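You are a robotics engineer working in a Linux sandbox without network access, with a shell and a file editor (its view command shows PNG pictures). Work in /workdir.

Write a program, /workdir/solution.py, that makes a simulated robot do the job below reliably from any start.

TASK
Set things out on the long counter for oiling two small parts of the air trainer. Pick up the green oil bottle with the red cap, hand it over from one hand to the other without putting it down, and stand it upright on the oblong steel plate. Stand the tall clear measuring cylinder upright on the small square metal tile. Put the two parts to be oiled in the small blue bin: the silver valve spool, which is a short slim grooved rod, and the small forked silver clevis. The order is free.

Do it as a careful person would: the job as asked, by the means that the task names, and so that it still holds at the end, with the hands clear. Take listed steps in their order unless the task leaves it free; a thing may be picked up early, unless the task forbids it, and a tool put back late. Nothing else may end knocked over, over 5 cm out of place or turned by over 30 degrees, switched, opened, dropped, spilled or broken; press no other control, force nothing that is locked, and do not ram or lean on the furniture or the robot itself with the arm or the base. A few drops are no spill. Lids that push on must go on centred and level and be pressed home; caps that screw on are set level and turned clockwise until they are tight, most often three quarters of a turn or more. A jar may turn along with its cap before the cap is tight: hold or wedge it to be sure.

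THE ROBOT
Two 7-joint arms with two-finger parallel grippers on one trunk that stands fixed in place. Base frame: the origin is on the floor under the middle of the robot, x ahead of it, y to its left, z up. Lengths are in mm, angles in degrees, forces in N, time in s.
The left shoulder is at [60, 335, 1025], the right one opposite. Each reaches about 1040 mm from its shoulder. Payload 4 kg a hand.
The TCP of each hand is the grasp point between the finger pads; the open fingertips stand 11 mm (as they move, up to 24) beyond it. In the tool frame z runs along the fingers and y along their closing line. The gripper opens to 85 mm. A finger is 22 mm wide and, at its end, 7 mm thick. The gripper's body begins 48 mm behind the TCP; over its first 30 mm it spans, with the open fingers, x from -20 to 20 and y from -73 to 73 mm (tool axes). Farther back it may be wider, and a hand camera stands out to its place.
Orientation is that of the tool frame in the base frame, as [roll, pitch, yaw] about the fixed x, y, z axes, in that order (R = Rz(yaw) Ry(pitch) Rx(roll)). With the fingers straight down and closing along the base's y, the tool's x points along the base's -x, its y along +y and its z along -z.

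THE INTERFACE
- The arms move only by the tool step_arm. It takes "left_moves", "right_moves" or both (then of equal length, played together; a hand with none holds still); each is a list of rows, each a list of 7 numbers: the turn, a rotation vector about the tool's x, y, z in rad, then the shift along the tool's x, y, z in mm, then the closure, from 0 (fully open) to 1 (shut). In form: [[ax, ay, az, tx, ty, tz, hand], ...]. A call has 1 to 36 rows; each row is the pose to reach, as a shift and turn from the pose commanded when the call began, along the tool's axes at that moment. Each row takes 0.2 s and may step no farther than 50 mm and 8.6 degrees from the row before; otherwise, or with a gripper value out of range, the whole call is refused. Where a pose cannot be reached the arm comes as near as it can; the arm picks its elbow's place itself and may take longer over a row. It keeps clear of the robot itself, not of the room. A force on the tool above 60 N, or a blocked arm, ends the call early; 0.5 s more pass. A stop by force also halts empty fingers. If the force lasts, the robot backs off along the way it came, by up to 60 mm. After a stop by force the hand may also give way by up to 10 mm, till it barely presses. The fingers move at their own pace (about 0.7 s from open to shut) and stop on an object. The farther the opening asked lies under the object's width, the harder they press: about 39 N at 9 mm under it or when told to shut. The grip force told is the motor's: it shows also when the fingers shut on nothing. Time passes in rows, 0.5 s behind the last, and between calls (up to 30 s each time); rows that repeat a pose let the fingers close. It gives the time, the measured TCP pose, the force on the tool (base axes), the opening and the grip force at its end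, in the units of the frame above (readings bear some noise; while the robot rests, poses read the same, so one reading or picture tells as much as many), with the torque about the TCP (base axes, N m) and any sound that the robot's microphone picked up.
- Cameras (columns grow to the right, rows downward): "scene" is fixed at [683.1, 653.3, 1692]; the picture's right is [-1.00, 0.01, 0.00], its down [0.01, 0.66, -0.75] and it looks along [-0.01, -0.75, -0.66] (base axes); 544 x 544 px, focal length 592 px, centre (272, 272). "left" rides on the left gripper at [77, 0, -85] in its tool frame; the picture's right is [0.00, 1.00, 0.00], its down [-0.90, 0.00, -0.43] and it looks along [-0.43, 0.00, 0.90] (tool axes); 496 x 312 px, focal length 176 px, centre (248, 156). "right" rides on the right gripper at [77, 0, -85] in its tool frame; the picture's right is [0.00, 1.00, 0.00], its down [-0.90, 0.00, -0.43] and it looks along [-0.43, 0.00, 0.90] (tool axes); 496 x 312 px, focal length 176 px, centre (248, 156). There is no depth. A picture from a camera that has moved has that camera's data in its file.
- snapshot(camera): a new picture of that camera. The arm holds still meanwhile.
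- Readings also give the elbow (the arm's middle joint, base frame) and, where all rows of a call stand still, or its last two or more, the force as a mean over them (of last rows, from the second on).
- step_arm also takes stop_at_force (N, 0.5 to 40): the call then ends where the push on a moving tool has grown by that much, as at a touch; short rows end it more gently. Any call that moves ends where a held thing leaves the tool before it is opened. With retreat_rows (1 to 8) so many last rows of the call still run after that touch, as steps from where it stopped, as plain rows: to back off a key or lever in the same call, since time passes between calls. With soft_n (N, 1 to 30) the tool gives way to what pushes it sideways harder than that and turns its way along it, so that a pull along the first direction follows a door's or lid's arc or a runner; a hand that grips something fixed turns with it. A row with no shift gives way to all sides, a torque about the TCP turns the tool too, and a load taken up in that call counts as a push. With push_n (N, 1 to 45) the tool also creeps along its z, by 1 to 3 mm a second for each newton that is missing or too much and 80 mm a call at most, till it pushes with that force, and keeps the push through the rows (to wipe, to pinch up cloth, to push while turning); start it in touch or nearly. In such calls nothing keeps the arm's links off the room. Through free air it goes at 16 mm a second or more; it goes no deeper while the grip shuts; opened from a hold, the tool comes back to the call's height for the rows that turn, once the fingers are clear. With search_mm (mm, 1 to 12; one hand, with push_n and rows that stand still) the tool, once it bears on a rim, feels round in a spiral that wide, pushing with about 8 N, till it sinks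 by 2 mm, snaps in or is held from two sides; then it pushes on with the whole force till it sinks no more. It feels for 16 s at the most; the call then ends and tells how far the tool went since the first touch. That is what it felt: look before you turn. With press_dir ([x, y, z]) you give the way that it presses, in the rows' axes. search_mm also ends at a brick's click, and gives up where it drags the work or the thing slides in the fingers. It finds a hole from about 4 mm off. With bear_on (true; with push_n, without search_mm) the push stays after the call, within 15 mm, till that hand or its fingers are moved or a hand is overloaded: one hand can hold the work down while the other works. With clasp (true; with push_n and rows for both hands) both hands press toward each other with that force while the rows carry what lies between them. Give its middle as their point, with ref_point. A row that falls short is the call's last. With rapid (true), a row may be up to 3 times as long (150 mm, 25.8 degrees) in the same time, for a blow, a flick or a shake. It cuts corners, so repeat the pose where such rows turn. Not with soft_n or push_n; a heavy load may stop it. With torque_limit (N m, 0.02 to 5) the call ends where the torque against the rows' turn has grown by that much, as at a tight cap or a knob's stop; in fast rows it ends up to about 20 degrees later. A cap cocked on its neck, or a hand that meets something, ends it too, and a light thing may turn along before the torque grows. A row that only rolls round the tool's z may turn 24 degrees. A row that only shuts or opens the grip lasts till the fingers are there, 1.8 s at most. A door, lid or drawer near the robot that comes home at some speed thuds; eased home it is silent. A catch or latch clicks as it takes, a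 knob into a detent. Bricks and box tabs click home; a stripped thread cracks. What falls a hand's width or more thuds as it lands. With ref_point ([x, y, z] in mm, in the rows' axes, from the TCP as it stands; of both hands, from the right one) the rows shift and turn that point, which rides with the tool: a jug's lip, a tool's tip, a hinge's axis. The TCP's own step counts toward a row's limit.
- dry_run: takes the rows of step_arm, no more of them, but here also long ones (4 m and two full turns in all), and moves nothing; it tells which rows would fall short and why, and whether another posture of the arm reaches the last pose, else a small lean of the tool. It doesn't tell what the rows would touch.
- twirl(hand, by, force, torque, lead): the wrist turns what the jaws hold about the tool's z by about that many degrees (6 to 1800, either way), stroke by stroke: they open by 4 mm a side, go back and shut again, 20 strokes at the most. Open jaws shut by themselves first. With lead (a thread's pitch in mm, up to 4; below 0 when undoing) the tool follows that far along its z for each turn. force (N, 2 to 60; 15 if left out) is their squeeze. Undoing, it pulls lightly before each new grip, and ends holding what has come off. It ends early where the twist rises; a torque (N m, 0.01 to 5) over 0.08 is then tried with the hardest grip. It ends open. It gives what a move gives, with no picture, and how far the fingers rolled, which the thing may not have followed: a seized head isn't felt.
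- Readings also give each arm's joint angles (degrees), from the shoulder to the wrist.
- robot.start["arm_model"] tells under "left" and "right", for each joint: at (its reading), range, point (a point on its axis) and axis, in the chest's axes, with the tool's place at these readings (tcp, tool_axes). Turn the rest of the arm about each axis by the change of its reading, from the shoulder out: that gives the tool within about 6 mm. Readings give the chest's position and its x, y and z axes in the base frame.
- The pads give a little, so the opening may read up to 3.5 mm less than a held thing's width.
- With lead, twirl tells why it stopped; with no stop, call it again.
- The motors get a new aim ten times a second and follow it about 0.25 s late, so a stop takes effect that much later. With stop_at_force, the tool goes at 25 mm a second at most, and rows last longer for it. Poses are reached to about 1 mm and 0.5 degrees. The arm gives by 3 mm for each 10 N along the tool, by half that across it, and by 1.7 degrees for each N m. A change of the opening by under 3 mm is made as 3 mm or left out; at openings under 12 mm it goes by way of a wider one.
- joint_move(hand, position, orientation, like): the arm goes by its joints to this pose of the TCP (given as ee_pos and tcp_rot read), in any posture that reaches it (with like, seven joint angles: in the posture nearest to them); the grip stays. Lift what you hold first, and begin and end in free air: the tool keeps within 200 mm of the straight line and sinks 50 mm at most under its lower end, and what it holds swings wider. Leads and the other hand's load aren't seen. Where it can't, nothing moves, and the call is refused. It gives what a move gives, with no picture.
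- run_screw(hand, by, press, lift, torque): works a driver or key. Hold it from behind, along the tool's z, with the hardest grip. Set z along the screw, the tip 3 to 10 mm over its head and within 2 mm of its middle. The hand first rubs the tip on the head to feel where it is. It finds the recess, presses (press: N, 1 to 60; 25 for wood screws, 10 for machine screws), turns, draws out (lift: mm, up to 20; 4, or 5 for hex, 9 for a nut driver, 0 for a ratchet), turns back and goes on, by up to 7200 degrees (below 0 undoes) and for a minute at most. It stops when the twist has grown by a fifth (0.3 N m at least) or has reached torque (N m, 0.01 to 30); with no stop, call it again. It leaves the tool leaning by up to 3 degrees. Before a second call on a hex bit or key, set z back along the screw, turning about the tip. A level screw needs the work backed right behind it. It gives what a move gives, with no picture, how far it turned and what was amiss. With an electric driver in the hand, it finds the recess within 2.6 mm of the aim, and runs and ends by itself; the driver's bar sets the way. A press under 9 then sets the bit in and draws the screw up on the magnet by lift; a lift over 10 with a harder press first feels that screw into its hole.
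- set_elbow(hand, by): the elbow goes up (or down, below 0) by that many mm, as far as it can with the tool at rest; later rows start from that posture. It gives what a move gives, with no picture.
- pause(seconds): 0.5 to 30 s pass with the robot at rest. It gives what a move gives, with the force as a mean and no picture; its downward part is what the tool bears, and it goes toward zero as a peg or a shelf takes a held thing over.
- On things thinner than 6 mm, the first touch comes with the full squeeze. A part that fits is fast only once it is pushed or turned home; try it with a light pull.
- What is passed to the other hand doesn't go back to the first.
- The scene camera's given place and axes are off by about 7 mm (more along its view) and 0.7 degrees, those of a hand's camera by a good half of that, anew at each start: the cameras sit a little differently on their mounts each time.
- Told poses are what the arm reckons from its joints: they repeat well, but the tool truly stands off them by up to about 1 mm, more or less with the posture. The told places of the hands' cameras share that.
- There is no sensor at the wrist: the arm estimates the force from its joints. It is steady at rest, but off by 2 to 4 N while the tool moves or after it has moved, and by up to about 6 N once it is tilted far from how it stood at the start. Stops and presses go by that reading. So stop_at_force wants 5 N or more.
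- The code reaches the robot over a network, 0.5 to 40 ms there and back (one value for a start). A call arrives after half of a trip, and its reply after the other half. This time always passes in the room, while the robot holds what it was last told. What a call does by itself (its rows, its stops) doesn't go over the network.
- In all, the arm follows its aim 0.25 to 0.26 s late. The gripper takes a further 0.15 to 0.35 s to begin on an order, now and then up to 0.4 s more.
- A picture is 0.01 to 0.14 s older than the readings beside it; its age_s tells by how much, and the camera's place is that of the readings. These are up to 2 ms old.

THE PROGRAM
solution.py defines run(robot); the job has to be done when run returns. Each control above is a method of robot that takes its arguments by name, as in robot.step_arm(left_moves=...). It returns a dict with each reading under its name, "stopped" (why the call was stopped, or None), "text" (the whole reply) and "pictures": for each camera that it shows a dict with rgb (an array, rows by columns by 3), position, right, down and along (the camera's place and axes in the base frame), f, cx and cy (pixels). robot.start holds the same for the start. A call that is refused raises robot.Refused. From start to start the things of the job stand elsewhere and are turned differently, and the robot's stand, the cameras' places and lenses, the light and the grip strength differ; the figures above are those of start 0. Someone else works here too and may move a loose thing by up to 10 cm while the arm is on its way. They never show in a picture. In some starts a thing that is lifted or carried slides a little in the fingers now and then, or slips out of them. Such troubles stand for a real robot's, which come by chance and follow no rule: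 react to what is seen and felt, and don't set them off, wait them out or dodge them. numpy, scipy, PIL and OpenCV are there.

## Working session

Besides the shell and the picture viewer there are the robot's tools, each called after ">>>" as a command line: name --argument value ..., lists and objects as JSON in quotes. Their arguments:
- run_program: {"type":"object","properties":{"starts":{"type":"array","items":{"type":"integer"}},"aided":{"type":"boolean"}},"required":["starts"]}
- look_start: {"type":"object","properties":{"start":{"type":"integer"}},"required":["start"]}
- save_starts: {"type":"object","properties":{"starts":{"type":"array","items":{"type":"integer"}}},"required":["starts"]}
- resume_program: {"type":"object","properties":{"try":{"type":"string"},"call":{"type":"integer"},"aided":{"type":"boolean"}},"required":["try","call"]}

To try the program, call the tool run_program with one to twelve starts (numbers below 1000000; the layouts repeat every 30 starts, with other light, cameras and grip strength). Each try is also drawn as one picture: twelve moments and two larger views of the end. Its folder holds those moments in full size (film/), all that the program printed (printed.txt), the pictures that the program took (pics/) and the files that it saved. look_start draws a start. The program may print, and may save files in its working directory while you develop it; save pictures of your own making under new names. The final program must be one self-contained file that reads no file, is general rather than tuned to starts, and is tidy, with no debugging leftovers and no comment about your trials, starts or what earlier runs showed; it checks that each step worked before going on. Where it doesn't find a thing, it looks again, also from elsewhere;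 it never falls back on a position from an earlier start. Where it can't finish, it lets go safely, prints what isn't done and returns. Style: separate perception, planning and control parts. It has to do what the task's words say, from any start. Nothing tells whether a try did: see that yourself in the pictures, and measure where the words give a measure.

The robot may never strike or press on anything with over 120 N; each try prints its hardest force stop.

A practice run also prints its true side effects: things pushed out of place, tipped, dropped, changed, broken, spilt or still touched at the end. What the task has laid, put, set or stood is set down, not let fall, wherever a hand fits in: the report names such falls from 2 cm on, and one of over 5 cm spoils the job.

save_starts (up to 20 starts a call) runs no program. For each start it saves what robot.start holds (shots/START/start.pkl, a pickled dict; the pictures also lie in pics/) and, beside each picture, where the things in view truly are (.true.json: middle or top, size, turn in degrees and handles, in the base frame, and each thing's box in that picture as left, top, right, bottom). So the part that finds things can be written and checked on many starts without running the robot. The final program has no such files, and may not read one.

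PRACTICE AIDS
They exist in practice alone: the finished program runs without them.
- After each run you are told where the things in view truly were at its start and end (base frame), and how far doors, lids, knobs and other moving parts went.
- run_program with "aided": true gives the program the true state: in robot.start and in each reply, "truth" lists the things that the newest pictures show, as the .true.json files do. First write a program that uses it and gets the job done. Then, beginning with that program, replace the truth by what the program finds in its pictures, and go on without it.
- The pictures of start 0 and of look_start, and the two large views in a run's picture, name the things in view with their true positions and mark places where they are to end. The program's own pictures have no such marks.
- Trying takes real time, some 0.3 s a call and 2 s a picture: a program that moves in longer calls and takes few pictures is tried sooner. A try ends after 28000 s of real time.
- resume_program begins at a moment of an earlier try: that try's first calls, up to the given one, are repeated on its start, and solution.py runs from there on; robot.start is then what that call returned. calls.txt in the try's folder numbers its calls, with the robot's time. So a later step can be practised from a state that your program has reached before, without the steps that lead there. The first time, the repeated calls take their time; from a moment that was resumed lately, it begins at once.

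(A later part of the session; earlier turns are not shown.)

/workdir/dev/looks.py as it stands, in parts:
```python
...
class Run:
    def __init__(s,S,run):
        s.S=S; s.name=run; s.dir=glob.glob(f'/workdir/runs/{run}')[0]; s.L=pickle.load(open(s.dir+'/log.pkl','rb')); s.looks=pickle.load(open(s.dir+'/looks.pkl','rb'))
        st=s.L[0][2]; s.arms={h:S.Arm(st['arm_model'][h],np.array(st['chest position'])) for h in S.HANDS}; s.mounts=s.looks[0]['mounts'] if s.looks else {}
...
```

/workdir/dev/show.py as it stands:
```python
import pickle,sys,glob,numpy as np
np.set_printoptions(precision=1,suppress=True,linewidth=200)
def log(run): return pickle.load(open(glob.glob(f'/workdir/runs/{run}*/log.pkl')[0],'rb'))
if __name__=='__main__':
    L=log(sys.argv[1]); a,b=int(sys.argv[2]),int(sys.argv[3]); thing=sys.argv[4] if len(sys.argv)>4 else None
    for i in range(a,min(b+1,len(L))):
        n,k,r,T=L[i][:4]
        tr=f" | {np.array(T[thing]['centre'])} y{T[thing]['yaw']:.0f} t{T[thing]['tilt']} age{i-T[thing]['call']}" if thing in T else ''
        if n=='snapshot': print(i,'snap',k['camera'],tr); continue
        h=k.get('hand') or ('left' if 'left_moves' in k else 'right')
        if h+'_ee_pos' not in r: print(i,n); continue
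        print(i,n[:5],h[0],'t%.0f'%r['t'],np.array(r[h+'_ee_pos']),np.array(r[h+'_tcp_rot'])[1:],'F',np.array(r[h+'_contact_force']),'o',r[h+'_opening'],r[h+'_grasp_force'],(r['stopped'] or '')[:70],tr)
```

>>> resume_program --try "041_start241" --call 131 --aided true

```text
start 241: the program ran to its end; ended at 185 s after 2 calls; force stops 0; side effects: cylinder glass is still touched; picture: runs/044_start241/film.png
truly, at the start (base frame, mm): air tool oil can middle [774.0, -285.0, 985.0], turned -71.0 degrees; steel slide plate middle [883.0, -119.0, 906.0], turned 22.0 degrees; measuring cylinder middle [606.0, 44.0, 985.0], turned 35.0 degrees; polished metal tile middle [856.0, 67.0, 904.0], turned 80.0 degrees; valve spool middle [879.0, 320.0, 983.0], turned -90.0 degrees; bin blue top [719.0, 206.0, 903.0], turned -86.0 degrees; rod clevis middle [607.0, -262.0, 910.0], turned -138.0 degrees
truly, at the end (base frame, mm): air tool oil can middle [883.0, -118.0, 997.0], turned -139.0 degrees; steel slide plate middle [883.0, -119.0, 906.0], turned 22.0 degrees; measuring cylinder middle [606.0, 47.0, 999.0], turned 34.0 degrees; polished metal tile middle [856.0, 67.0, 904.0], turned 80.0 degrees; valve spool middle [879.0, 320.0, 983.0], turned -90.0 degrees; bin blue top [719.0, 206.0, 903.0], turned -86.0 degrees; rod clevis middle [607.0, -262.0, 910.0], turned -138.0 degrees; parts bin middle [719.0, 206.0, 925.0], turned -86.0 degrees; counter reset button middle [703.0, 470.0, 1108.0], slid to -0.0 (shut 0.0, open 5.0); relay box stop button middle [703.0, 525.0, 1108.0], slid to -0.0 (shut 0.0, open 5.0); power supply box middle [875.0, 320.0, 937.0], turned -98.0 degrees; relay box start button middle [703.0, 580.0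, 1108.0], slid to -0.0 (shut 0.0, open 5.0)
truly, parts that move: counter reset button slides from 0 (shut) to 5 (open) mm: -0 at the start, -0 to -0 on the way, -0 at the end; relay box stop button slides from 0 (shut) to 5 (open) mm: -0 at the start, -0 to -0 on the way, -0 at the end; relay box start button slides from 0 (shut) to 5 (open) mm: -0 at the start, -0 to -0 on the way, -0 at the end; relay box power switch turns from 0 (shut) to 90 (open) degrees: 0 at the start, 0 to 0 on the way, 0 at the end
{'stopped': None, 't': 185.1, 'right_ee_pos': [601.2, 43.8, 1023.1], 'right_tcp_rot': [179.7, -58.0, 34.7], 'right_contact_force': [0.4, 0.5, -1.7], 'right_moment': [0.3, 0.01, 0.14], 'right_opening': 49.3, 'right_grasp_force': 26.8, 'right_joint angles': [34.3, 24.2, -0.4, 110.6, -1.6, -12.7, 1.7], 'right_elbow': [205.0, -237.0, 1409.1]}
ning: 49.3
right_grasp_force: 26.8
right_joint angles: [34.3, 24.2, -0.4, 110.6, -1.6, -12.7, 1.7]
right_elbow: [205.0, -237.0, 1409.1]
right joints allow a turn about the tool's z of: [330.0, -330.0]
chest position: [-0.0, 0.0, 1024.8]
chest axes: [[1.0, 0.0, 0.0], [0.0, 1.0, 0.0], [0.0, 0.0, 1.0]]
scene {'name': 'measuring cylinder', 'centre': [606.0, 47.0, 999.0], 'size': [52.0, 51.0, 170.0], 'yaw': 34.0, 'tilt': 5, 'foot_top_z': [912.0, 1086.0]}
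scene {'name': 'polished metal tile', 'centre': [856.0, 67.0, 904.0], 'size': [64.0, 64.0, 9.0], 'yaw': 80.0, 'tilt': 0, 'foot_top_z': [900.0, 909.0]}
right {'name': 'measuring cylinder', 'centre': [606.0, 47.0, 999.0], 'size': [52.0, 51.0, 170.0], 'yaw': 34.0, 'tilt': 5, 'foot_top_z': [912.0, 1086.0]}
right {'name': 'polished metal tile', 'centre': [856.0, 67.0, 904.0], 'size': [64.0, 64.0, 9.0], 'yaw': 80.0, 'tilt': 0, 'foot_top_z': [900.0, 909.0]}
```

>>> resume_program --try "041_start241" --call 135 --aided true

```text
start 241: the program ran to its end; ended at 189 s after 2 calls; force stops 0; side effects: cylinder glass is still touched; picture: runs/045_start241/film.png
truly, at the start (base frame, mm): air tool oil can middle [774.0, -285.0, 985.0], turned -71.0 degrees; steel slide plate middle [883.0, -119.0, 906.0], turned 22.0 degrees; measuring cylinder middle [606.0, 44.0, 985.0], turned 35.0 degrees; polished metal tile middle [856.0, 67.0, 904.0], turned 80.0 degrees; valve spool middle [879.0, 320.0, 983.0], turned -90.0 degrees; bin blue top [719.0, 206.0, 903.0], turned -86.0 degrees; rod clevis middle [607.0, -262.0, 910.0], turned -138.0 degrees
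truly, at the end (base frame, mm): air tool oil can middle [883.0, -118.0, 997.0], turned -139.0 degrees; steel slide plate middle [883.0, -119.0, 906.0], turned 22.0 degrees; measuring cylinder middle [659.0, 51.0, 1020.0], turned 34.0 degrees; polished metal tile middle [856.0, 67.0, 904.0], turned 80.0 degrees; valve spool middle [879.0, 320.0, 983.0], turned -90.0 degrees; bin blue top [719.0, 206.0, 903.0], turned -86.0 degrees; rod clevis middle [607.0, -262.0, 910.0], turned -138.0 degrees; parts bin middle [719.0, 206.0, 925.0], turned -86.0 degrees; power supply box middle [875.0, 320.0, 937.0], turned -98.0 degrees; counter reset button middle [703.0, 470.0, 1108.0], slid to -0.0 (shut 0.0, open 5.0); relay box stop button middle [703.0, 525.0, 1108.0], slid to -0.0 (shut 0.0, open 5.0); relay box start button middle [703.0, 580.0, 1108.0], slid to -0.0 (shut 0.0, open 5.0)
truly, parts that move: counter reset button slides from 0 (shut) to 5 (open) mm: -0 at the start, -0 to -0 on the way, -0 at the end; relay box stop button slides from 0 (shut) to 5 (open) mm: -0 at the start, -0 to -0 on the way, -0 at the end; relay box start button slides from 0 (shut) to 5 (open) mm: -0 at the start, -0 to -0 on the way, -0 at the end
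{'stopped': None, 't': 188.6, 'right_ee_pos': [654.5, 48.0, 1044.3], 'right_tcp_rot': [-179.8, -58.0, 34.1], 'right_contact_force': [-0.6, -0.8, -0.1], 'right_moment': [0.11, 0.17, 0.17], 'right_opening': 49.3, 'right_grasp_force': 26.8, 'right_joint angles': [26.7, 27.5, -6.3, 100.0, 2.1, -5.3, 1.4], 'right_elbow': [235.0, -248.0, 1398.1]}
pening: 49.3
right_grasp_force: 26.8
right_joint angles: [26.7, 27.5, -6.3, 100.0, 2.1, -5.3, 1.4]
right_elbow: [235.0, -248.0, 1398.1]
right joints allow a turn about the tool's z of: [350.0, -350.0]
chest position: [-0.0, 0.0, 1024.8]
chest axes: [[1.0, 0.0, 0.0], [0.0, 1.0, 0.0], [0.0, 0.0, 1.0]]
scene {'name': 'measuring cylinder', 'centre': [659.0, 51.0, 1020.0], 'size': [52.0, 51.0, 170.0], 'yaw': 34.0, 'tilt': 5, 'foot_top_z': [933.0, 1107.0]}
scene {'name': 'polished metal tile', 'centre': [856.0, 67.0, 904.0], 'size': [64.0, 64.0, 9.0], 'yaw': 80.0, 'tilt': 0, 'foot_top_z': [900.0, 909.0]}
right {'name': 'measuring cylinder', 'centre': [659.0, 51.0, 1020.0], 'size': [52.0, 51.0, 170.0], 'yaw': 34.0, 'tilt': 5, 'foot_top_z': [933.0, 1107.0]}
right {'name': 'polished metal tile', 'centre': [856.0, 67.0, 904.0], 'size': [64.0, 64.0, 9.0], 'yaw': 80.0, 'tilt': 0, 'foot_top_z': [900.0, 909.0]}
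```

```bash
cd /workdir; cp dev/final_v3.py solution.py
```

```text
(no output)
```

```bash
cd /workdir; ls runs/*/log.pkl | sed 's/runs\///; s/\/log.pkl//' | tr '\n' ' '; echo; cat dev/looks.py; ls dev; nproc; free -g | head -2
```

```text
007_start0 008_start1 008_start2 008_start3 008_start4 008_start5 008_start8 009_start1 009_start10 009_start11 009_start12 009_start13 009_start6 009_start7 009_start9 010_start6 011_start6 012_start14 012_start15 012_start16 012_start17 012_start18 012_start19 012_start6 016_start14 016_start15 016_start17 016_start19 016_start30 016_start31 016_start32 016_start33 017_start15 017_start19 017_start34 017_start35 017_start36 017_start37 018_start38 018_start39 018_start40 018_start41 018_start42 018_start43 018_start44 018_start45 018_start46 018_start47 018_start48 018_start49 019_start37 019_start38 019_start39 019_start40 019_start41 019_start42 019_start43 019_start44 020_start41 020_start45 020_start46 020_start47 020_start48 020_start49 020_start60 020_start61 020_start62 020_start63 021_start64 021_start65 021_start66 021_start67 021_start68 021_start69 021_start70 021_start71 021_start72 021_start73 022_start65 022_start68 022_start72 022_start74 022_start75 022_start76 022_start77 022_start78 022_start79 022_start90 023_start79 023_start91 023_start92 023_start93 023_start94 023_start95 023_start96 023_start97 023_start98 023_start99 024_start79 025_start100 025_start101 025_start102 025_start103 025_start104 025_start105 025_start106 025_start107 025_start108 025_start109 026_start100 027_start110 027_start111 027_start112 027_start113 027_start114 027_start115 027_start116 027_start117 027_start118 027_start119 028_start115 028_start140 028_start141 028_start142 028_start143 028_start144 028_start145 028_start146 028_start147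 028_start148 028_start149 029_start120 029_start121 029_start122 029_start123 029_start124 029_start125 029_start126 029_start127 029_start128 029_start129 029_start130 029_start131 030_start132 030_start133 030_start134 030_start135 030_start136 030_start137 030_start138 030_start139 030_start172 030_start174 030_start176 030_start178 033_start219 035_start228 038_start228 039_start228 
"""replay of logged looks"""
import show,pickle,glob,numpy as np
from scipy.spatial.transform import Rotation as R
class Run:
    def __init__(s,S,run):
        s.S=S; s.name=run; s.dir=glob.glob(f'/workdir/runs/{run}')[0]; s.L=pickle.load(open(s.dir+'/log.pkl','rb')); s.looks=pickle.load(open(s.dir+'/looks.pkl','rb'))
        st=s.L[0][2]; s.arms={h:S.Arm(st['arm_model'][h],np.array(st['chest position'])) for h in S.HANDS}; s.mounts=s.looks[0]['mounts'] if s.looks else {}
    def reading(s,call):
        while 'left_ee_pos' not in s.L[call][2]: call-=1
        return s.L[call][2]
    def joints(s,call,h): return np.array(s.reading(call)[h+'_joint angles'])
    def tool(s,call,h):
        r=s.reading(call); return np.array(r[h+'_ee_pos']),R.from_euler('xyz',r[h+'_tcp_rot'],degrees=True).as_matrix()
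    def balls(s,call,h,load=None): return np.vstack(s.arms[h].balls(s.joints(call,h),min(85,s.reading(call)[h+'_opening']),load))
    def view(s,call):
        n,k,r,T=s.L[call]; v=s.S.View(k['camera'],r['pictures'][k['camera']],np.vstack([s.balls(call,h) for h in s.S.HANDS])); v.remount(s.mounts.get(k['camera'],np.zeros(6))); return v
    def views(s,look): return [s.view(c) for c in range(look['call']-3,look['call'])]
    def look_at(s,call): return [l for l in s.looks if l['call']-1<=call][-1]
    def things(s,look,key='before'): return {n:s.S.Thing(*t) for n,t in look[key].items()}
    def held(s,look,key='held'): return {h:s.S.Grip(*g) for h,g in look[key].items()}
    def truth(s,call,age=3):
        S=s.S; return {n:S.Thing(n,np.array(t['centre'],float),S.UP if n in S.PROFILES and t['tilt']<60 else S.level(float(t['yaw']))) for n,t in s.L[call][3].items() if call-t['call']<age}
_sol.py
base.py
binlog.py
build.py
corr.py
crops.py
cross.py
data.py
e1.py
e2.py
e3.py
e4.py
e5.py
e6.py
ed.py
final_v1.py
final_v2.py
final_v3.py
gaps.py
grips.py
handovers.png
handovers.py
heights.py
inhand.pkl
inhand_pic.py
jumps.py
k2.py
kin.py
kin2.py
lint.py
looks.py
losses.py
m0.png
m1.png
mk_hands.py
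montage.py
ortho.py
parts
parts_ctx6
parts_ctx7
parts_ctx9
probe.py
resume.py
resume228.py
rim.py
show.py
sketch.py
slack.py
slides.py
slides2.py
state.py
strip.png
strip.py
t19.py
t_219.py
t_228.py
t_backdrop.py
t_bin.py
t_bin2.py
t_cal.py
t_cues.py
t_end.py
t_find.py
t_follow.py
t_gate.py
t_green.py
t_hand.py
t_hands.py
t_hands2.py
t_hands3.py
t_hands4.py
t_inhand.py
t_inhand2.py
t_inhand3.py
t_moves.py
t_part.py
t_plan.py
t_profile.py
t_rank.py
t_replay.py
t_steps.py
t_surv.py
t_surv2.py
t_surv3.py
t_tight.py
t_track.py
t_track2.py
t_v.py
t_why.py
tcps.py
thing_pic.py
tilts.py
truth.py
2
               total        used        free      shared  buff/cache   available
Mem:               3           0           3           0           0           3
```

```bash
cd /workdir/dev; sed -n 1,470p parts/20_planning.py
```

```text
# --------------------------------------------------------------------------
# Planning: the arms
# --------------------------------------------------------------------------

PAD_HALF_WIDTH = 11.0
ARM_WEIGHTS = (18.2, 20.4, 11.1)  # the arm's weight as shared out to its elbow, wrist and TCP
WRIST_BALLS = np.array(
    [(0, y, -68, 20) for y in (-12, 12)]
    + [(0, y, -90, 22) for y in (-20, 20)]
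    + [(-40, y, z, 15) for y in (-8, 8) for z in (-95, -110)]
    + [(84, 0, -99, 21), (55, 0, -115, 10)]
    + [(62, y, -154, 24) for y in (-30, 0, 30)]
    + [(0, 0, z, 41) for z in (-135, -170, -205, -240)]
    + [(0, 0, -275, 54), (0, 0, -310, 64)], float)


def fingertip(opening):
    """How far the fingertips stand beyond the TCP; they swing out as they shut."""
    return np.sqrt(57.0 ** 2 - (opening / 2 - 5) ** 2) - 32


def pad_balls(opening):
    tip = fingertip(opening)
    return np.array([(x, side * (opening / 2 + 3.5), tip - back, 3.5) for side in (-1, 1)
                     for x in (-7.5, 0, 7.5) for back in (3.5, 13, 24, 34)])


def hand_balls(opening):
    """Balls (x, y, z, radius) round the hand behind its pads, in the tool frame."""
    half, out = opening / 2, fingertip(opening) - fingertip(FULL_OPENING)
    links = [(10, half + 7, out - 35), (5, half + 22, out - 41), (7, 0.9 * half + 27, out - 52),
             (5, 0.8 * half + 31, out - 63), (5, 0.5 * half + 43, 1.5 * out - 84), (10, half / 2 + 12, out / 2 - 53)]
    fingers = [(sx * x, sy * y, z, 10) for x, y, z in links for sx in (-1, 1) for sy in (-1, 1)]
    return np.vstack([fingers, WRIST_BALLS])


def carried(balls, position, axes):
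    """Balls of the tool frame at one or more poses of the tool."""
    centres = position[..., None, :] + balls[:, :3] @ np.swapaxes(axes, -1, -2)
    return np.concatenate([centres, np.broadcast_to(balls[:, 3:], centres.shape[:-1] + (1,))], -1)


class Arm:
    """Kinematics of one arm, with its elbow kept up."""

    def __init__(self, model, chest):
        self.at = np.array(model["at"])
        self.limits = np.array(model["range"])
        self.points = np.array(model["point"]) + chest
        self.axes = unit(np.array(model["axis"]))
        self.tcp = np.array(model["tcp"]) + chest
        self.tool = np.array(model["tool_axes"]).T
        tcp, self.stretched_tool, points, axes = self.forward(np.zeros(7))
        self.signs = np.sign(axes[:, 1] + axes[:, 2])
        self.shoulder = np.array([*points[0, :2], points[1, 2]])
        self.upper, self.fore, self.hand = np.diff([*points[[1, 3, 5], 2], tcp[2]])

    def forward(self, joints):
        """The tool's position and axes, and each joint's point and axis."""
        turn, shift = np.eye(3), np.zeros(joints.shape[:-1] + (3,))
        points, axes = [], []
        for i, (point, axis) in enumerate(zip(self.points, self.axes)):
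            points.append(turn @ point + shift)
            axes.append(np.broadcast_to(turn @ axis, shift.shape))
            turn = turn @ turn_about(axis, joints[..., i] - self.at[i])
            shift = points[-1] - turn @ point
        return turn @ self.tcp + shift, turn @ self.tool, np.stack(points, -2), np.stack(axes, -2)

    def inverse(self, pose, flip=False):
        """Joint angles for poses (NaN out of reach). The wrist rather bends up for a low pitch, unless flipped."""
        axes = tool_axes(pose[..., 3], pose[..., 4])
        wrist = pose[..., :3] - self.hand * axes[..., 2] - self.shoulder
        cosine = (length(wrist) ** 2 - self.upper ** 2 - self.fore ** 2) / (2 * self.upper * self.fore)
        elbow = np.arccos(np.where(abs(cosine) < 1, cosine, np.nan))
        lean = np.arctan2(length(wrist[..., :2]), wrist[..., 2]) - np.arctan2(
            self.fore * np.sin(elbow), self.upper + self.fore * np.cos(elbow))
        pan, lean, elbow = heading_of(wrist), np.degrees(lean), np.degrees(elbow)
        m = turn_about((0, 1, 0), -lean - elbow) @ turn_about(UP, -pan) @ axes @ self.stretched_tool.T
        bias = np.clip((38 - pose[..., 4]) / 10, -0.7, 0.7) * length(m[..., :2, 2])
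        s = np.where((m[..., 0, 2] < bias) != flip, -1.0, 1.0)
        twist, bend, roll = np.degrees([np.arctan2(s * m[..., 1, 2], s * m[..., 0, 2]),
                                        s * np.arccos(np.clip(m[..., 2, 2], -1, 1)),
                                        np.arctan2(s * m[..., 2, 1], -s * m[..., 2, 0])])
        return np.stack([pan, lean, 0 * pan, elbow, twist, bend, roll], -1) * self.signs

    def slack(self, joints):
        """Degrees left to each joint's end, a stretched elbow counting as one."""
        slack = np.minimum(joints - self.limits[:, 0], self.limits[:, 1] - joints)
        slack[..., 3] = np.minimum(slack[..., 3], joints[..., 3] - 12)
        return np.nan_to_num(slack, nan=-1.0)

    def follow(self, joints, poses):
        """The postures that step_arm runs through along rows of poses: it turns the joints least."""
        track = []
        joints = np.broadcast_to(joints, (len(poses), 7))
        for pose in poses.transpose(1, 0, 2):
            for _ in range(2):
                position, axes, points, hinges = self.forward(joints)
                turn = np.cross(axes, tool_axes(pose[:, 3], pose[:, 4]), axis=1).sum(-1) / 2
                error = np.hstack([(pose[:, :3] - position) / 300, turn])
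                rates = np.concatenate([np.cross(hinges, position[:, None] - points) / 300, hinges], -1)
                pull = np.linalg.solve(rates.transpose(0, 2, 1) @ rates + 1e-4 * np.eye(6), error[..., None])
                joints = joints + np.clip(np.degrees(rates @ pull)[..., 0], -20, 20)
            track.append(joints)
        return np.stack(track, 1)

    def moment(self, joints, weight):
        """The moment (N m) of the arm and its load about the shoulder."""
        position, _, points, _ = self.forward(joints)
        elbow, wrist, tcp = (length((p - self.shoulder)[..., :2]) / 1000
                             for p in (points[..., 3, :], points[..., 5, :], position))
        return ARM_WEIGHTS[0] * elbow + ARM_WEIGHTS[1] * wrist + (ARM_WEIGHTS[2] + weight) * tcp

    def balls(self, joints, opening, load=None):
        """Balls round the arm, and round the pads with their load, in the base frame."""
        position, axes, points, _ = self.forward(joints)
        links = [points[..., a, :] + share * (points[..., b, :] - points[..., a, :])
                 for a, b, count in ((0, 1, 2), (1, 3, 7), (3, 5, 6))
                 for share in np.arange(count) / count]
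        links = np.stack(links, -2)
        links = np.concatenate([links, np.full(links.shape[:-1] + (1,), 62.0)], -1)
        ends = pad_balls(opening) if load is None else np.vstack([pad_balls(opening), load.balls])
        return (np.concatenate([links, carried(hand_balls(opening), position, axes)], -2),
                carried(ends, position, axes))


# --------------------------------------------------------------------------
# Planning: free space and paths
# --------------------------------------------------------------------------

TRAVEL_MARGIN = 18.0
HAUL_MARGIN = 12.0
CLOSE_MARGIN = 7.0
OVER_RIM = 2.0  # a part skims the bin's rim, so that it can't fall far into the bin
LEAST_MARGIN = 2.5
AMPLE_MARGIN = 35.0
LEAST_SLACK = 5.0
EASY_MOMENT = 31.0
MOST_MOMENT = 34.0
PATH_TRIES = 1500
HALT_BEFORE = 120.0
CARRY_STEP = 12.0
DETOURS = (0, -40, 40, -85, 85, -145, 145, -220, 220)
SAFE_FROM_EDGE = WORK_AREA[0][0] + 120
FURNITURE = [(-10, 0, 0, 0, 0, 60, 0, 2000), (1100, -1330, 0, 500, 500, 0, 0, 2000)]  # the trunk, the counter's end
UNSEEN_THINGS = (900, 0, 0, 520, 1000, 0, 0, COUNTER + 182)

Leg = namedtuple("Leg", "position axes joints bound_for")


def prisms_of(thing):
    """Upright prisms (x, y, yaw, half length, half width, rounding, foot, top) round a thing."""
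    (x, y), (a, b) = thing.centre[:2], thing.size[:2] / 2
    if thing.name == "bottle" and thing.standing:
        return [(x, y, 0, 0, 0, r, thing.foot, thing.foot + h) for r, h in ((a, 141), (25, 149), (15, 170))]
    if thing.standing:
        return [(x, y, 0, 0, 0, a, thing.foot, thing.top)]
    if thing.name == "bin":
        wall = (a - BIN_INSIDE) / 2
        return [(*(thing.centre + (a - wall) * level(yaw))[:2], yaw, wall, a, 0, thing.foot, thing.top)
                for yaw in thing.yaw + np.arange(0, 360, 90)]
    return [(x, y, thing.yaw, a, b, 0, thing.foot, thing.top)]


def prism_gap(balls, prism):
    x, y, yaw, a, b, rounding, foot, top = prism
    c, s, _ = level(yaw)
    dx, dy = balls[..., 0] - x, balls[..., 1] - y
    u, v = abs(c * dx + s * dy) - a, abs(c * dy - s * dx) - b
    side = np.hypot(np.maximum(u, 0), np.maximum(v, 0)) + np.minimum(np.maximum(u, v), 0) - rounding
    over = np.maximum(balls[..., 2] - top, foot - balls[..., 2])
    gap = np.hypot(np.maximum(side, 0), np.maximum(over, 0)) + np.minimum(np.maximum(side, over), 0)
    return (gap - balls[..., 3]).min(-1)


def prisms_gap(balls, prisms):
    return np.min([prism_gap(balls, prism) for prism in prisms], 0)


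def ball_gap(these, those):
    a, b = these[..., :3], those[..., :3]
    squares = (a ** 2).sum(-1)[..., :, None] + (b ** 2).sum(-1)[..., None, :] - 2 * a @ np.swapaxes(b, -1, -2)
    return (np.sqrt(np.maximum(squares, 0)) - these[..., :, None, 3] - those[..., None, :, 3]).min((-1, -2))


def between(start, goal, step, turn=4.0):
    """Poses at even steps of at most so many mm and degrees, up to the goal."""
    count = max(1, int(np.ceil(max(length((goal - start)[:3]) / step, length((goal - start)[3:]) / turn))))
    return np.linspace(start, goal, count + 1)[1:]


class Space:
    """What one arm has to keep clear of: the counter, the things, the furniture, the other arm."""

    def __init__(self, arm, things, other=None, blind=False, leeway=0.0):
        self.arm = arm
        self.things = things
        self.other = other
        self.leeway = leeway
        self.prisms = {name: prisms_of(thing) for name, thing in things.items()}
        self.prisms["trainer"] = [(TRAINER_FRONT + 500, trainer_side(things) + 500, 0, 500, 500, 0, 0, 2000)]
        self.prisms["room"] = FURNITURE + [UNSEEN_THINGS] * blind

    def outward(self, place):
        return heading_of(place[..., :3] - self.arm.shoulder)

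    def gaps(self, joints, opening, load=None, touch=()):
        """The gap to each obstacle in each posture. The pads and their load may meet what touch names."""
        body, ends = self.arm.balls(joints, opening, load)
        body[..., 3] -= self.leeway
        whole = np.concatenate([body, ends], -2)
        above = (body if "counter" in touch else whole)[..., 2:, :]
        gaps = [(above[..., 2] - above[..., 3]).min(-1) - COUNTER]
        gaps += [prisms_gap(body if name in touch else whole, prisms) for name, prisms in self.prisms.items()]
        if self.other is not None:
            gaps.append(ball_gap(whole, self.other))
        return np.array(gaps)

    def ground_gap(self, places, but=()):
        """How far places lie from the nearest thing, seen from above."""
        gaps = [thing.gap_to(places) for name, thing in self.things.items() if name not in but]
        return np.min(gaps + [np.full(places.shape[:-1], 1000.0)], 0)

    def rate(self, poses, opening, load=None, touch=(), ample=AMPLE_MARGIN):
        """How roomy and easy each row of poses is, at its worst; -inf where it can't be done."""
        joints = self.arm.inverse(poses)
        slack = self.arm.slack(joints)
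        moment = self.arm.moment(np.nan_to_num(joints), WEIGHTS[load.name] if load else 0.0)
        able = (slack.min((-1, -2)) > LEAST_SLACK) & (moment.max(-1) < MOST_MOMENT)
        scores = np.full(len(poses), -np.inf)
        if able.any():
            joints = joints[able]
            gap = self.gaps(joints, opening, load, touch).min((0, -1))
            strain = 0.6 * np.maximum(22 - slack[able], 0).sum(-1) + 8 * np.maximum(moment[able] - EASY_MOMENT, 0)
            strain += 5 * abs(np.sin(np.radians(joints[..., 4])) * np.sin(np.radians(joints[..., 5])))
            room = AMPLE_MARGIN * (2 * np.sqrt(np.clip(gap / ample, 0, 1)) - 1)
            scores[able] = np.where(gap > LEAST_MARGIN, room - strain.max(-1), -np.inf)
        return scores

    def spare_room(self, joints, opening, load, margin):
        """The room to spare along tracks of postures; near a tight end less than the margin is asked."""
        gaps, track = self.gaps(joints, opening, load), self.arm.forward(joints)[0]
        asked = margin
        for end, least in ((slice(1), -np.inf), (slice(-1, None), 1.5)):
            tight = np.minimum(np.maximum(gaps[..., end], least), np.maximum(gaps[..., end].min(0), CLOSE_MARGIN))
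            asked = np.minimum(asked, tight - 1.5 + 0.15 * np.maximum(length(track - track[..., end, :]) - 80, 0))
        return (gaps - asked).min((0, -1))

    def way_points(self, start, goal):
        """Poses above, beside and nearer the shoulder than both ends of a move and its middle."""
        poses = []
        for pose in pose_of(*self.arm.forward(np.array([start, (start + goal) / 2, goal]))[:2]):
            point, heading, pitch, outward = pose[:3], pose[3], pose[4], self.outward(pose)
            for rise, back in product((0, 50, 110, 180, 250), (0, 90, 220)):
                place = point + rise * UP - back * level(outward)
                poses.append([*place, heading, pitch])
                if rise > 100:
                    poses.append([*place, outward, np.clip(pitch, 20, 55)])
            for rise, back, pan in product((30, 160), (60, 220), (-18, 18)):
                spoke = turn_about(UP, pan) @ (point - self.arm.shoulder - back * level(outward))
                poses.append([*(self.arm.shoulder + spoke + rise * UP), heading + pan, pitch])
        return np.array(poses)

    def passable(self, a, b, opening):
        """Whether the straight joint move from a to b is free."""
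        return self.spare_room(np.linspace(a, b, 4 + int(abs(b - a).max() / 1.5)), opening, None, TRAVEL_MARGIN) > 0

    def halts(self, a, b):
        """Postures that cut a joint move into pieces which keep as near a straight line as joint_move wants."""
        for count in range(1, 7):
            cuts = np.linspace(a, b, count + 1)
            tracks = self.arm.forward(np.linspace(cuts[:-1], cuts[1:], 12))[0]
            stray = length(tracks - np.linspace(tracks[0], tracks[-1], 12)).max()
            if stray < 120 and (tracks[[0, -1], :, 2].min(0) - tracks[..., 2].min(0)).max() < 30:
                break
        return list(cuts[1:])

    def legs(self, start, pose, opening, barred, wary):
        """The joint moves of a path; if wary, with a halt a little before its end."""
        path = self.path(start, pose, opening, barred)
        if not path:
            return []
        halts = [(halt, b) for a, b in zip(path, path[1:]) for halt in self.halts(a, b)]
        last = np.linspace(halts[-2][0] if len(halts) > 1 else start, path[-1], 40)
        left = length(self.arm.forward(last)[0] - pose[:3])
        if wary and left[0] > 1.5 * HALT_BEFORE:
            halts.insert(-1, (last[left > HALT_BEFORE][-1], path[-1]))
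        legs = [Leg(*self.arm.forward(halt)[:2], halt, node) for halt, node in halts]
        return [*legs[:-1], Leg(pose[:3], tool_axes(*pose[3:]), path[-1], path[-1])]

    def path(self, start, pose, opening, barred):
        """For an empty hand: postures from the start on, joined by free joint moves; none without a way."""
        goal = self.arm.inverse(pose)
        if self.arm.slack(goal).min() < 1:
            return []
        vias = self.way_points(start, goal)
        nodes = np.vstack([start, goal, self.arm.inverse(vias), self.arm.inverse(vias, flip=True)])
        keep = (self.arm.slack(nodes).min(-1) > LEAST_SLACK) & (abs(nodes[:, 4]) < 140)
        keep[keep] = self.gaps(nodes[keep], opening).min(0) > TRAVEL_MARGIN
        keep[:2] = True
        nodes = nodes[keep]
        position = self.arm.forward(nodes)[0]
        costs = 60 + length(position - position[:, None]) + 2 * abs(nodes - nodes[:, None]).max(-1)
        for joints in barred:
            costs[0, abs(nodes - joints).max(-1) < 3] = 0
        checked = set()
        for _ in range(PATH_TRIES):
            total, before = dijkstra(costs, indices=0, return_predecessors=True)
            if np.isinf(total[1]):
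                break
            route = [1]
            while route[0] != 0:
                route.insert(0, before[route[0]])
            for i, j in zip(route, route[1:]):
                if (i, j) not in checked and not self.passable(nodes[i], nodes[j], opening):
                    costs[i, j] = costs[j, i] = 0
                    break
                checked.add((i, j))
            else:
                return list(nodes[route])
        return []

    def routes(self, start, goal, grip):
        """The corners of ways that rise to a height, bend once, and come down there or at the goal."""
        first, last = self.outward(start), self.outward(goal)
        goal = goal.copy()
        goal[3] = start[3] + wrap(last - first) + wrap(goal[3] - last) - wrap(start[3] - first)
        aside = np.array([*level(heading_of(goal - start) + 90), 0, 0])
        first, last = (pose[2] - grip.hang(pose[4]) for pose in (start, goal))
        profiles = set()
        for height in COUNTER + np.array(grip.carry_heights):
            up, down = max(first, height), max(last, height)
            profiles |= {(first, up, height, height, down, last), (first, first, height, height, down, last),
                         (first, up, max(up, last), last, last, last)}
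        routes = []
        for profile, share, offset in product(sorted(profiles), (0.25, 0.5, 0.75), DETOURS):
            for turned, swerve in ((share, 0), (share, -25), (share, 25), (0, 0), (1, 0)):
                via = start + (share, share, 0, turned, turned) * (goal - start) + offset * aside + (0, 0, 0, swerve, 0)
                routes.append(np.array([start, start, via, via, goal, goal]))
                routes[-1][:, 2] = profile
        routes = np.array(routes)
        routes[..., 2] += grip.hang(routes[..., 4])
        return routes

    def haul(self, joints, start, goal, grip, support):
        """Poses along a free way for a load: low and over bare counter if it can be; None without a way."""
        routes = self.routes(start, goal, grip)
        tracks = np.concatenate([np.linspace(routes[:, i], routes[:, i + 1], count, False, axis=1)
                                 for i, count in enumerate((3, 12, 2, 12, 3))] + [routes[:, 5:]], 1)
        legs = np.diff(routes, axis=1)
        costs = (length(legs[..., :2]) + 1.5 * abs(legs[..., 2]) + 1.5 * length(legs[..., 3:])).sum(-1)
        costs += 60 * (legs[:, 1, 2] > 5)
        costs += 0.3 * np.hypot(length(legs[..., :3]), 3 * length(legs[..., 3:])).sum(-1)
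        ground = self.ground_gap(tracks[..., :3], [support]) - grip.width / 2
        costs += 12 * np.clip(np.minimum(ground[:, [0, -1]].min(-1), 20) - ground.min(-1), 0, 25)
        costs += 5 * np.maximum(min(start[0], goal[0], SAFE_FROM_EDGE) - tracks[..., 0].min(-1), 0)
        space = self
        if support == "bin":
            box = self.things["bin"]
            height = tracks[..., 2] - grip.hang(tracks[..., 4]) - box.top - OVER_RIM
            costs += 130 * np.clip(height * (box.gap_to(tracks[..., :3]) < 20) - 0.3, 0, 3).max(-1)
            sunk = replace(box, centre=box.centre - (HAUL_MARGIN - OVER_RIM + 1) * UP)
            space = Space(self.arm, {**self.things, "bin": sunk}, self.other)
        for batch in np.array_split(np.argsort(costs), 40):
            postures = self.arm.follow(joints, tracks[batch])
            room = space.spare_room(postures, grip.width, grip, HAUL_MARGIN)
            missed = length(self.arm.forward(postures)[0] - tracks[batch, :, :3]).max(-1)
            able = (room > 0) & (missed < 12) & (self.arm.slack(postures)[:, 3:].min((-1, -2)) > 1)
            able &= self.arm.moment(postures, WEIGHTS[grip.name])[:, 3:].max(-1) < MOST_MOMENT + 0.5
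            if able.any():
                route = routes[batch[np.where(able, costs[batch] - 3 * np.minimum(room, 12), np.inf).argmin()]]
                legs = [between(a, b, CARRY_STEP) for a, b in zip(route, route[1:]) if length(b - a) > 0.1]
                return np.vstack([legs[0], *(np.vstack([a[-1], b]) for a, b in zip(legs, legs[1:]))])
        return None

    def stage(self, poses, grip):
        """How many poses to go before the next look: few where the load might sweep a thing along."""
        if grip.name in PARTS:
            skimming = prisms_gap(grip.ends_at(poses[:16]), sum(self.prisms.values(), [])) < OVER_RIM + 3
            return max(np.append(skimming, True).argmax(), 1)
        near = self.ground_gap(poses[:8, :3]) < grip.width / 2 + 3
        moving = length((poses[:8] - poses[0])[:, :2]) > 1
        return min(8, 3 + np.append(near & moving, True).argmax()) if (near & moving).any() else 8


# --------------------------------------------------------------------------
# Planning: grips and the order of the work
# --------------------------------------------------------------------------

APPROACH = 85.0
OVER_BIN = 75.0
BIN_PLAY = 6.0
MEETINGS_TRIED = 10
PART_GRIPS = (  # the fingers' play, shifts, gaps and leeway: roomy grips first, then those for tight places
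    (24, (0,), (2,), 0),
    (8, (0, -5, 5), (2,), 0),
    (6, (0, -4, 4, -8, 8, -11, 11), (2, 6), 8),
)
HIGH_GRIPS = {"bottle": 88.0, "cylinder": 95.0}
LOW_GRIP = 35.0
GRIP_SPACING = HIGH_GRIPS["bottle"] - LOW_GRIP
HIGHEST_HOLD = 130.0
LIFTING_REACH = 910.0
LONGEST_DRAW = 95.0
DROP_COSTS = {0: 0, 6: 9, 11: 17, 16: 32, 24: 70}
PLATE_LEEWAY = 20.0
PARKED = {"left": np.array([360.0, 380, 1230, -15, 55]), "right": np.array([350.0, -500, 1230, 10, 55])}


@dataclass
class Grip:
    """How a hand holds a thing: the thing's middle, long axis and upward direction in the tool frame."""

    name: str
    width: float
    centre: np.ndarray
    axis: np.ndarray
    up: np.ndarray
    merit: float = 0.0
    play: float = 35.0

    @property
    def opening(self):
        """The opening with which the fingers come and go."""
        return min(FULL_OPENING, self.width + self.play)

    @property
    def lift(self):
        return 14.0 if self.name in PARTS else 28.0

    @property
    def carry_heights(self):
        """Heights over the counter for the load's underside; a part at least just clears the bin's rim."""
        return (SIZES["bin"][2] + OVER_RIM, 89.0, 130.0, 200.0) if self.name in PARTS else (50.0, 75.0, 115.0, 200.0)

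    @property
    def upright_pitch(self):
        """The pitch at which the thing is set down."""
        return min(np.degrees(np.arctan2(-self.up[2], self.up[0])), 90.0)

    @property
    def height(self):
        """How far over a vessel's foot the pads hold it."""
        return SIZES[self.name][2] / 2 - self.centre @ self.axis

    @property
    def precarious(self):
        return self.name in PROFILES and self.height > HIGHEST_HOLD

    @property
    def endwise(self):
        return abs(self.axis[1]) > 0.7

    @cached_property
    def balls(self):
        """Balls round the held thing, in the tool frame."""
        if self.name not in PROFILES:
            long, _, thick = SIZES[self.name]
            spots = np.linspace(thick - long, long - thick, 5) / 2
            frame = np.array([self.axis, np.cross(self.axis, self.up), self.up])
            corners = grid(*[(-1, 1)] * 3).reshape(-1, 3) * (np.array(SIZES[self.name]) / 2 - 1) @ frame
            return np.array([(*(self.centre + s * self.axis), thick / 2) for s in spots]
                            + [(*(self.centre + corner), 1) for corner in corners if self.name == "clevis"])
        half = SIZES[self.name][2] / 2
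        radius = SIZES[self.name][0] / 2
        across = np.array([(0, 1, 0), np.cross(self.axis, (0, 1, 0))])
        rim = (radius - 6) * level(np.arange(0, 360, 45))[:, :2] @ across + (6 - half) * self.axis
        core = [(*(self.centre + (h - half) * self.axis), radius_at(self.name, h))
                for h in np.linspace(radius, 2 * half - 12, 7)]
        return np.array(core + [(*(self.centre + point), 6) for point in rim])
```

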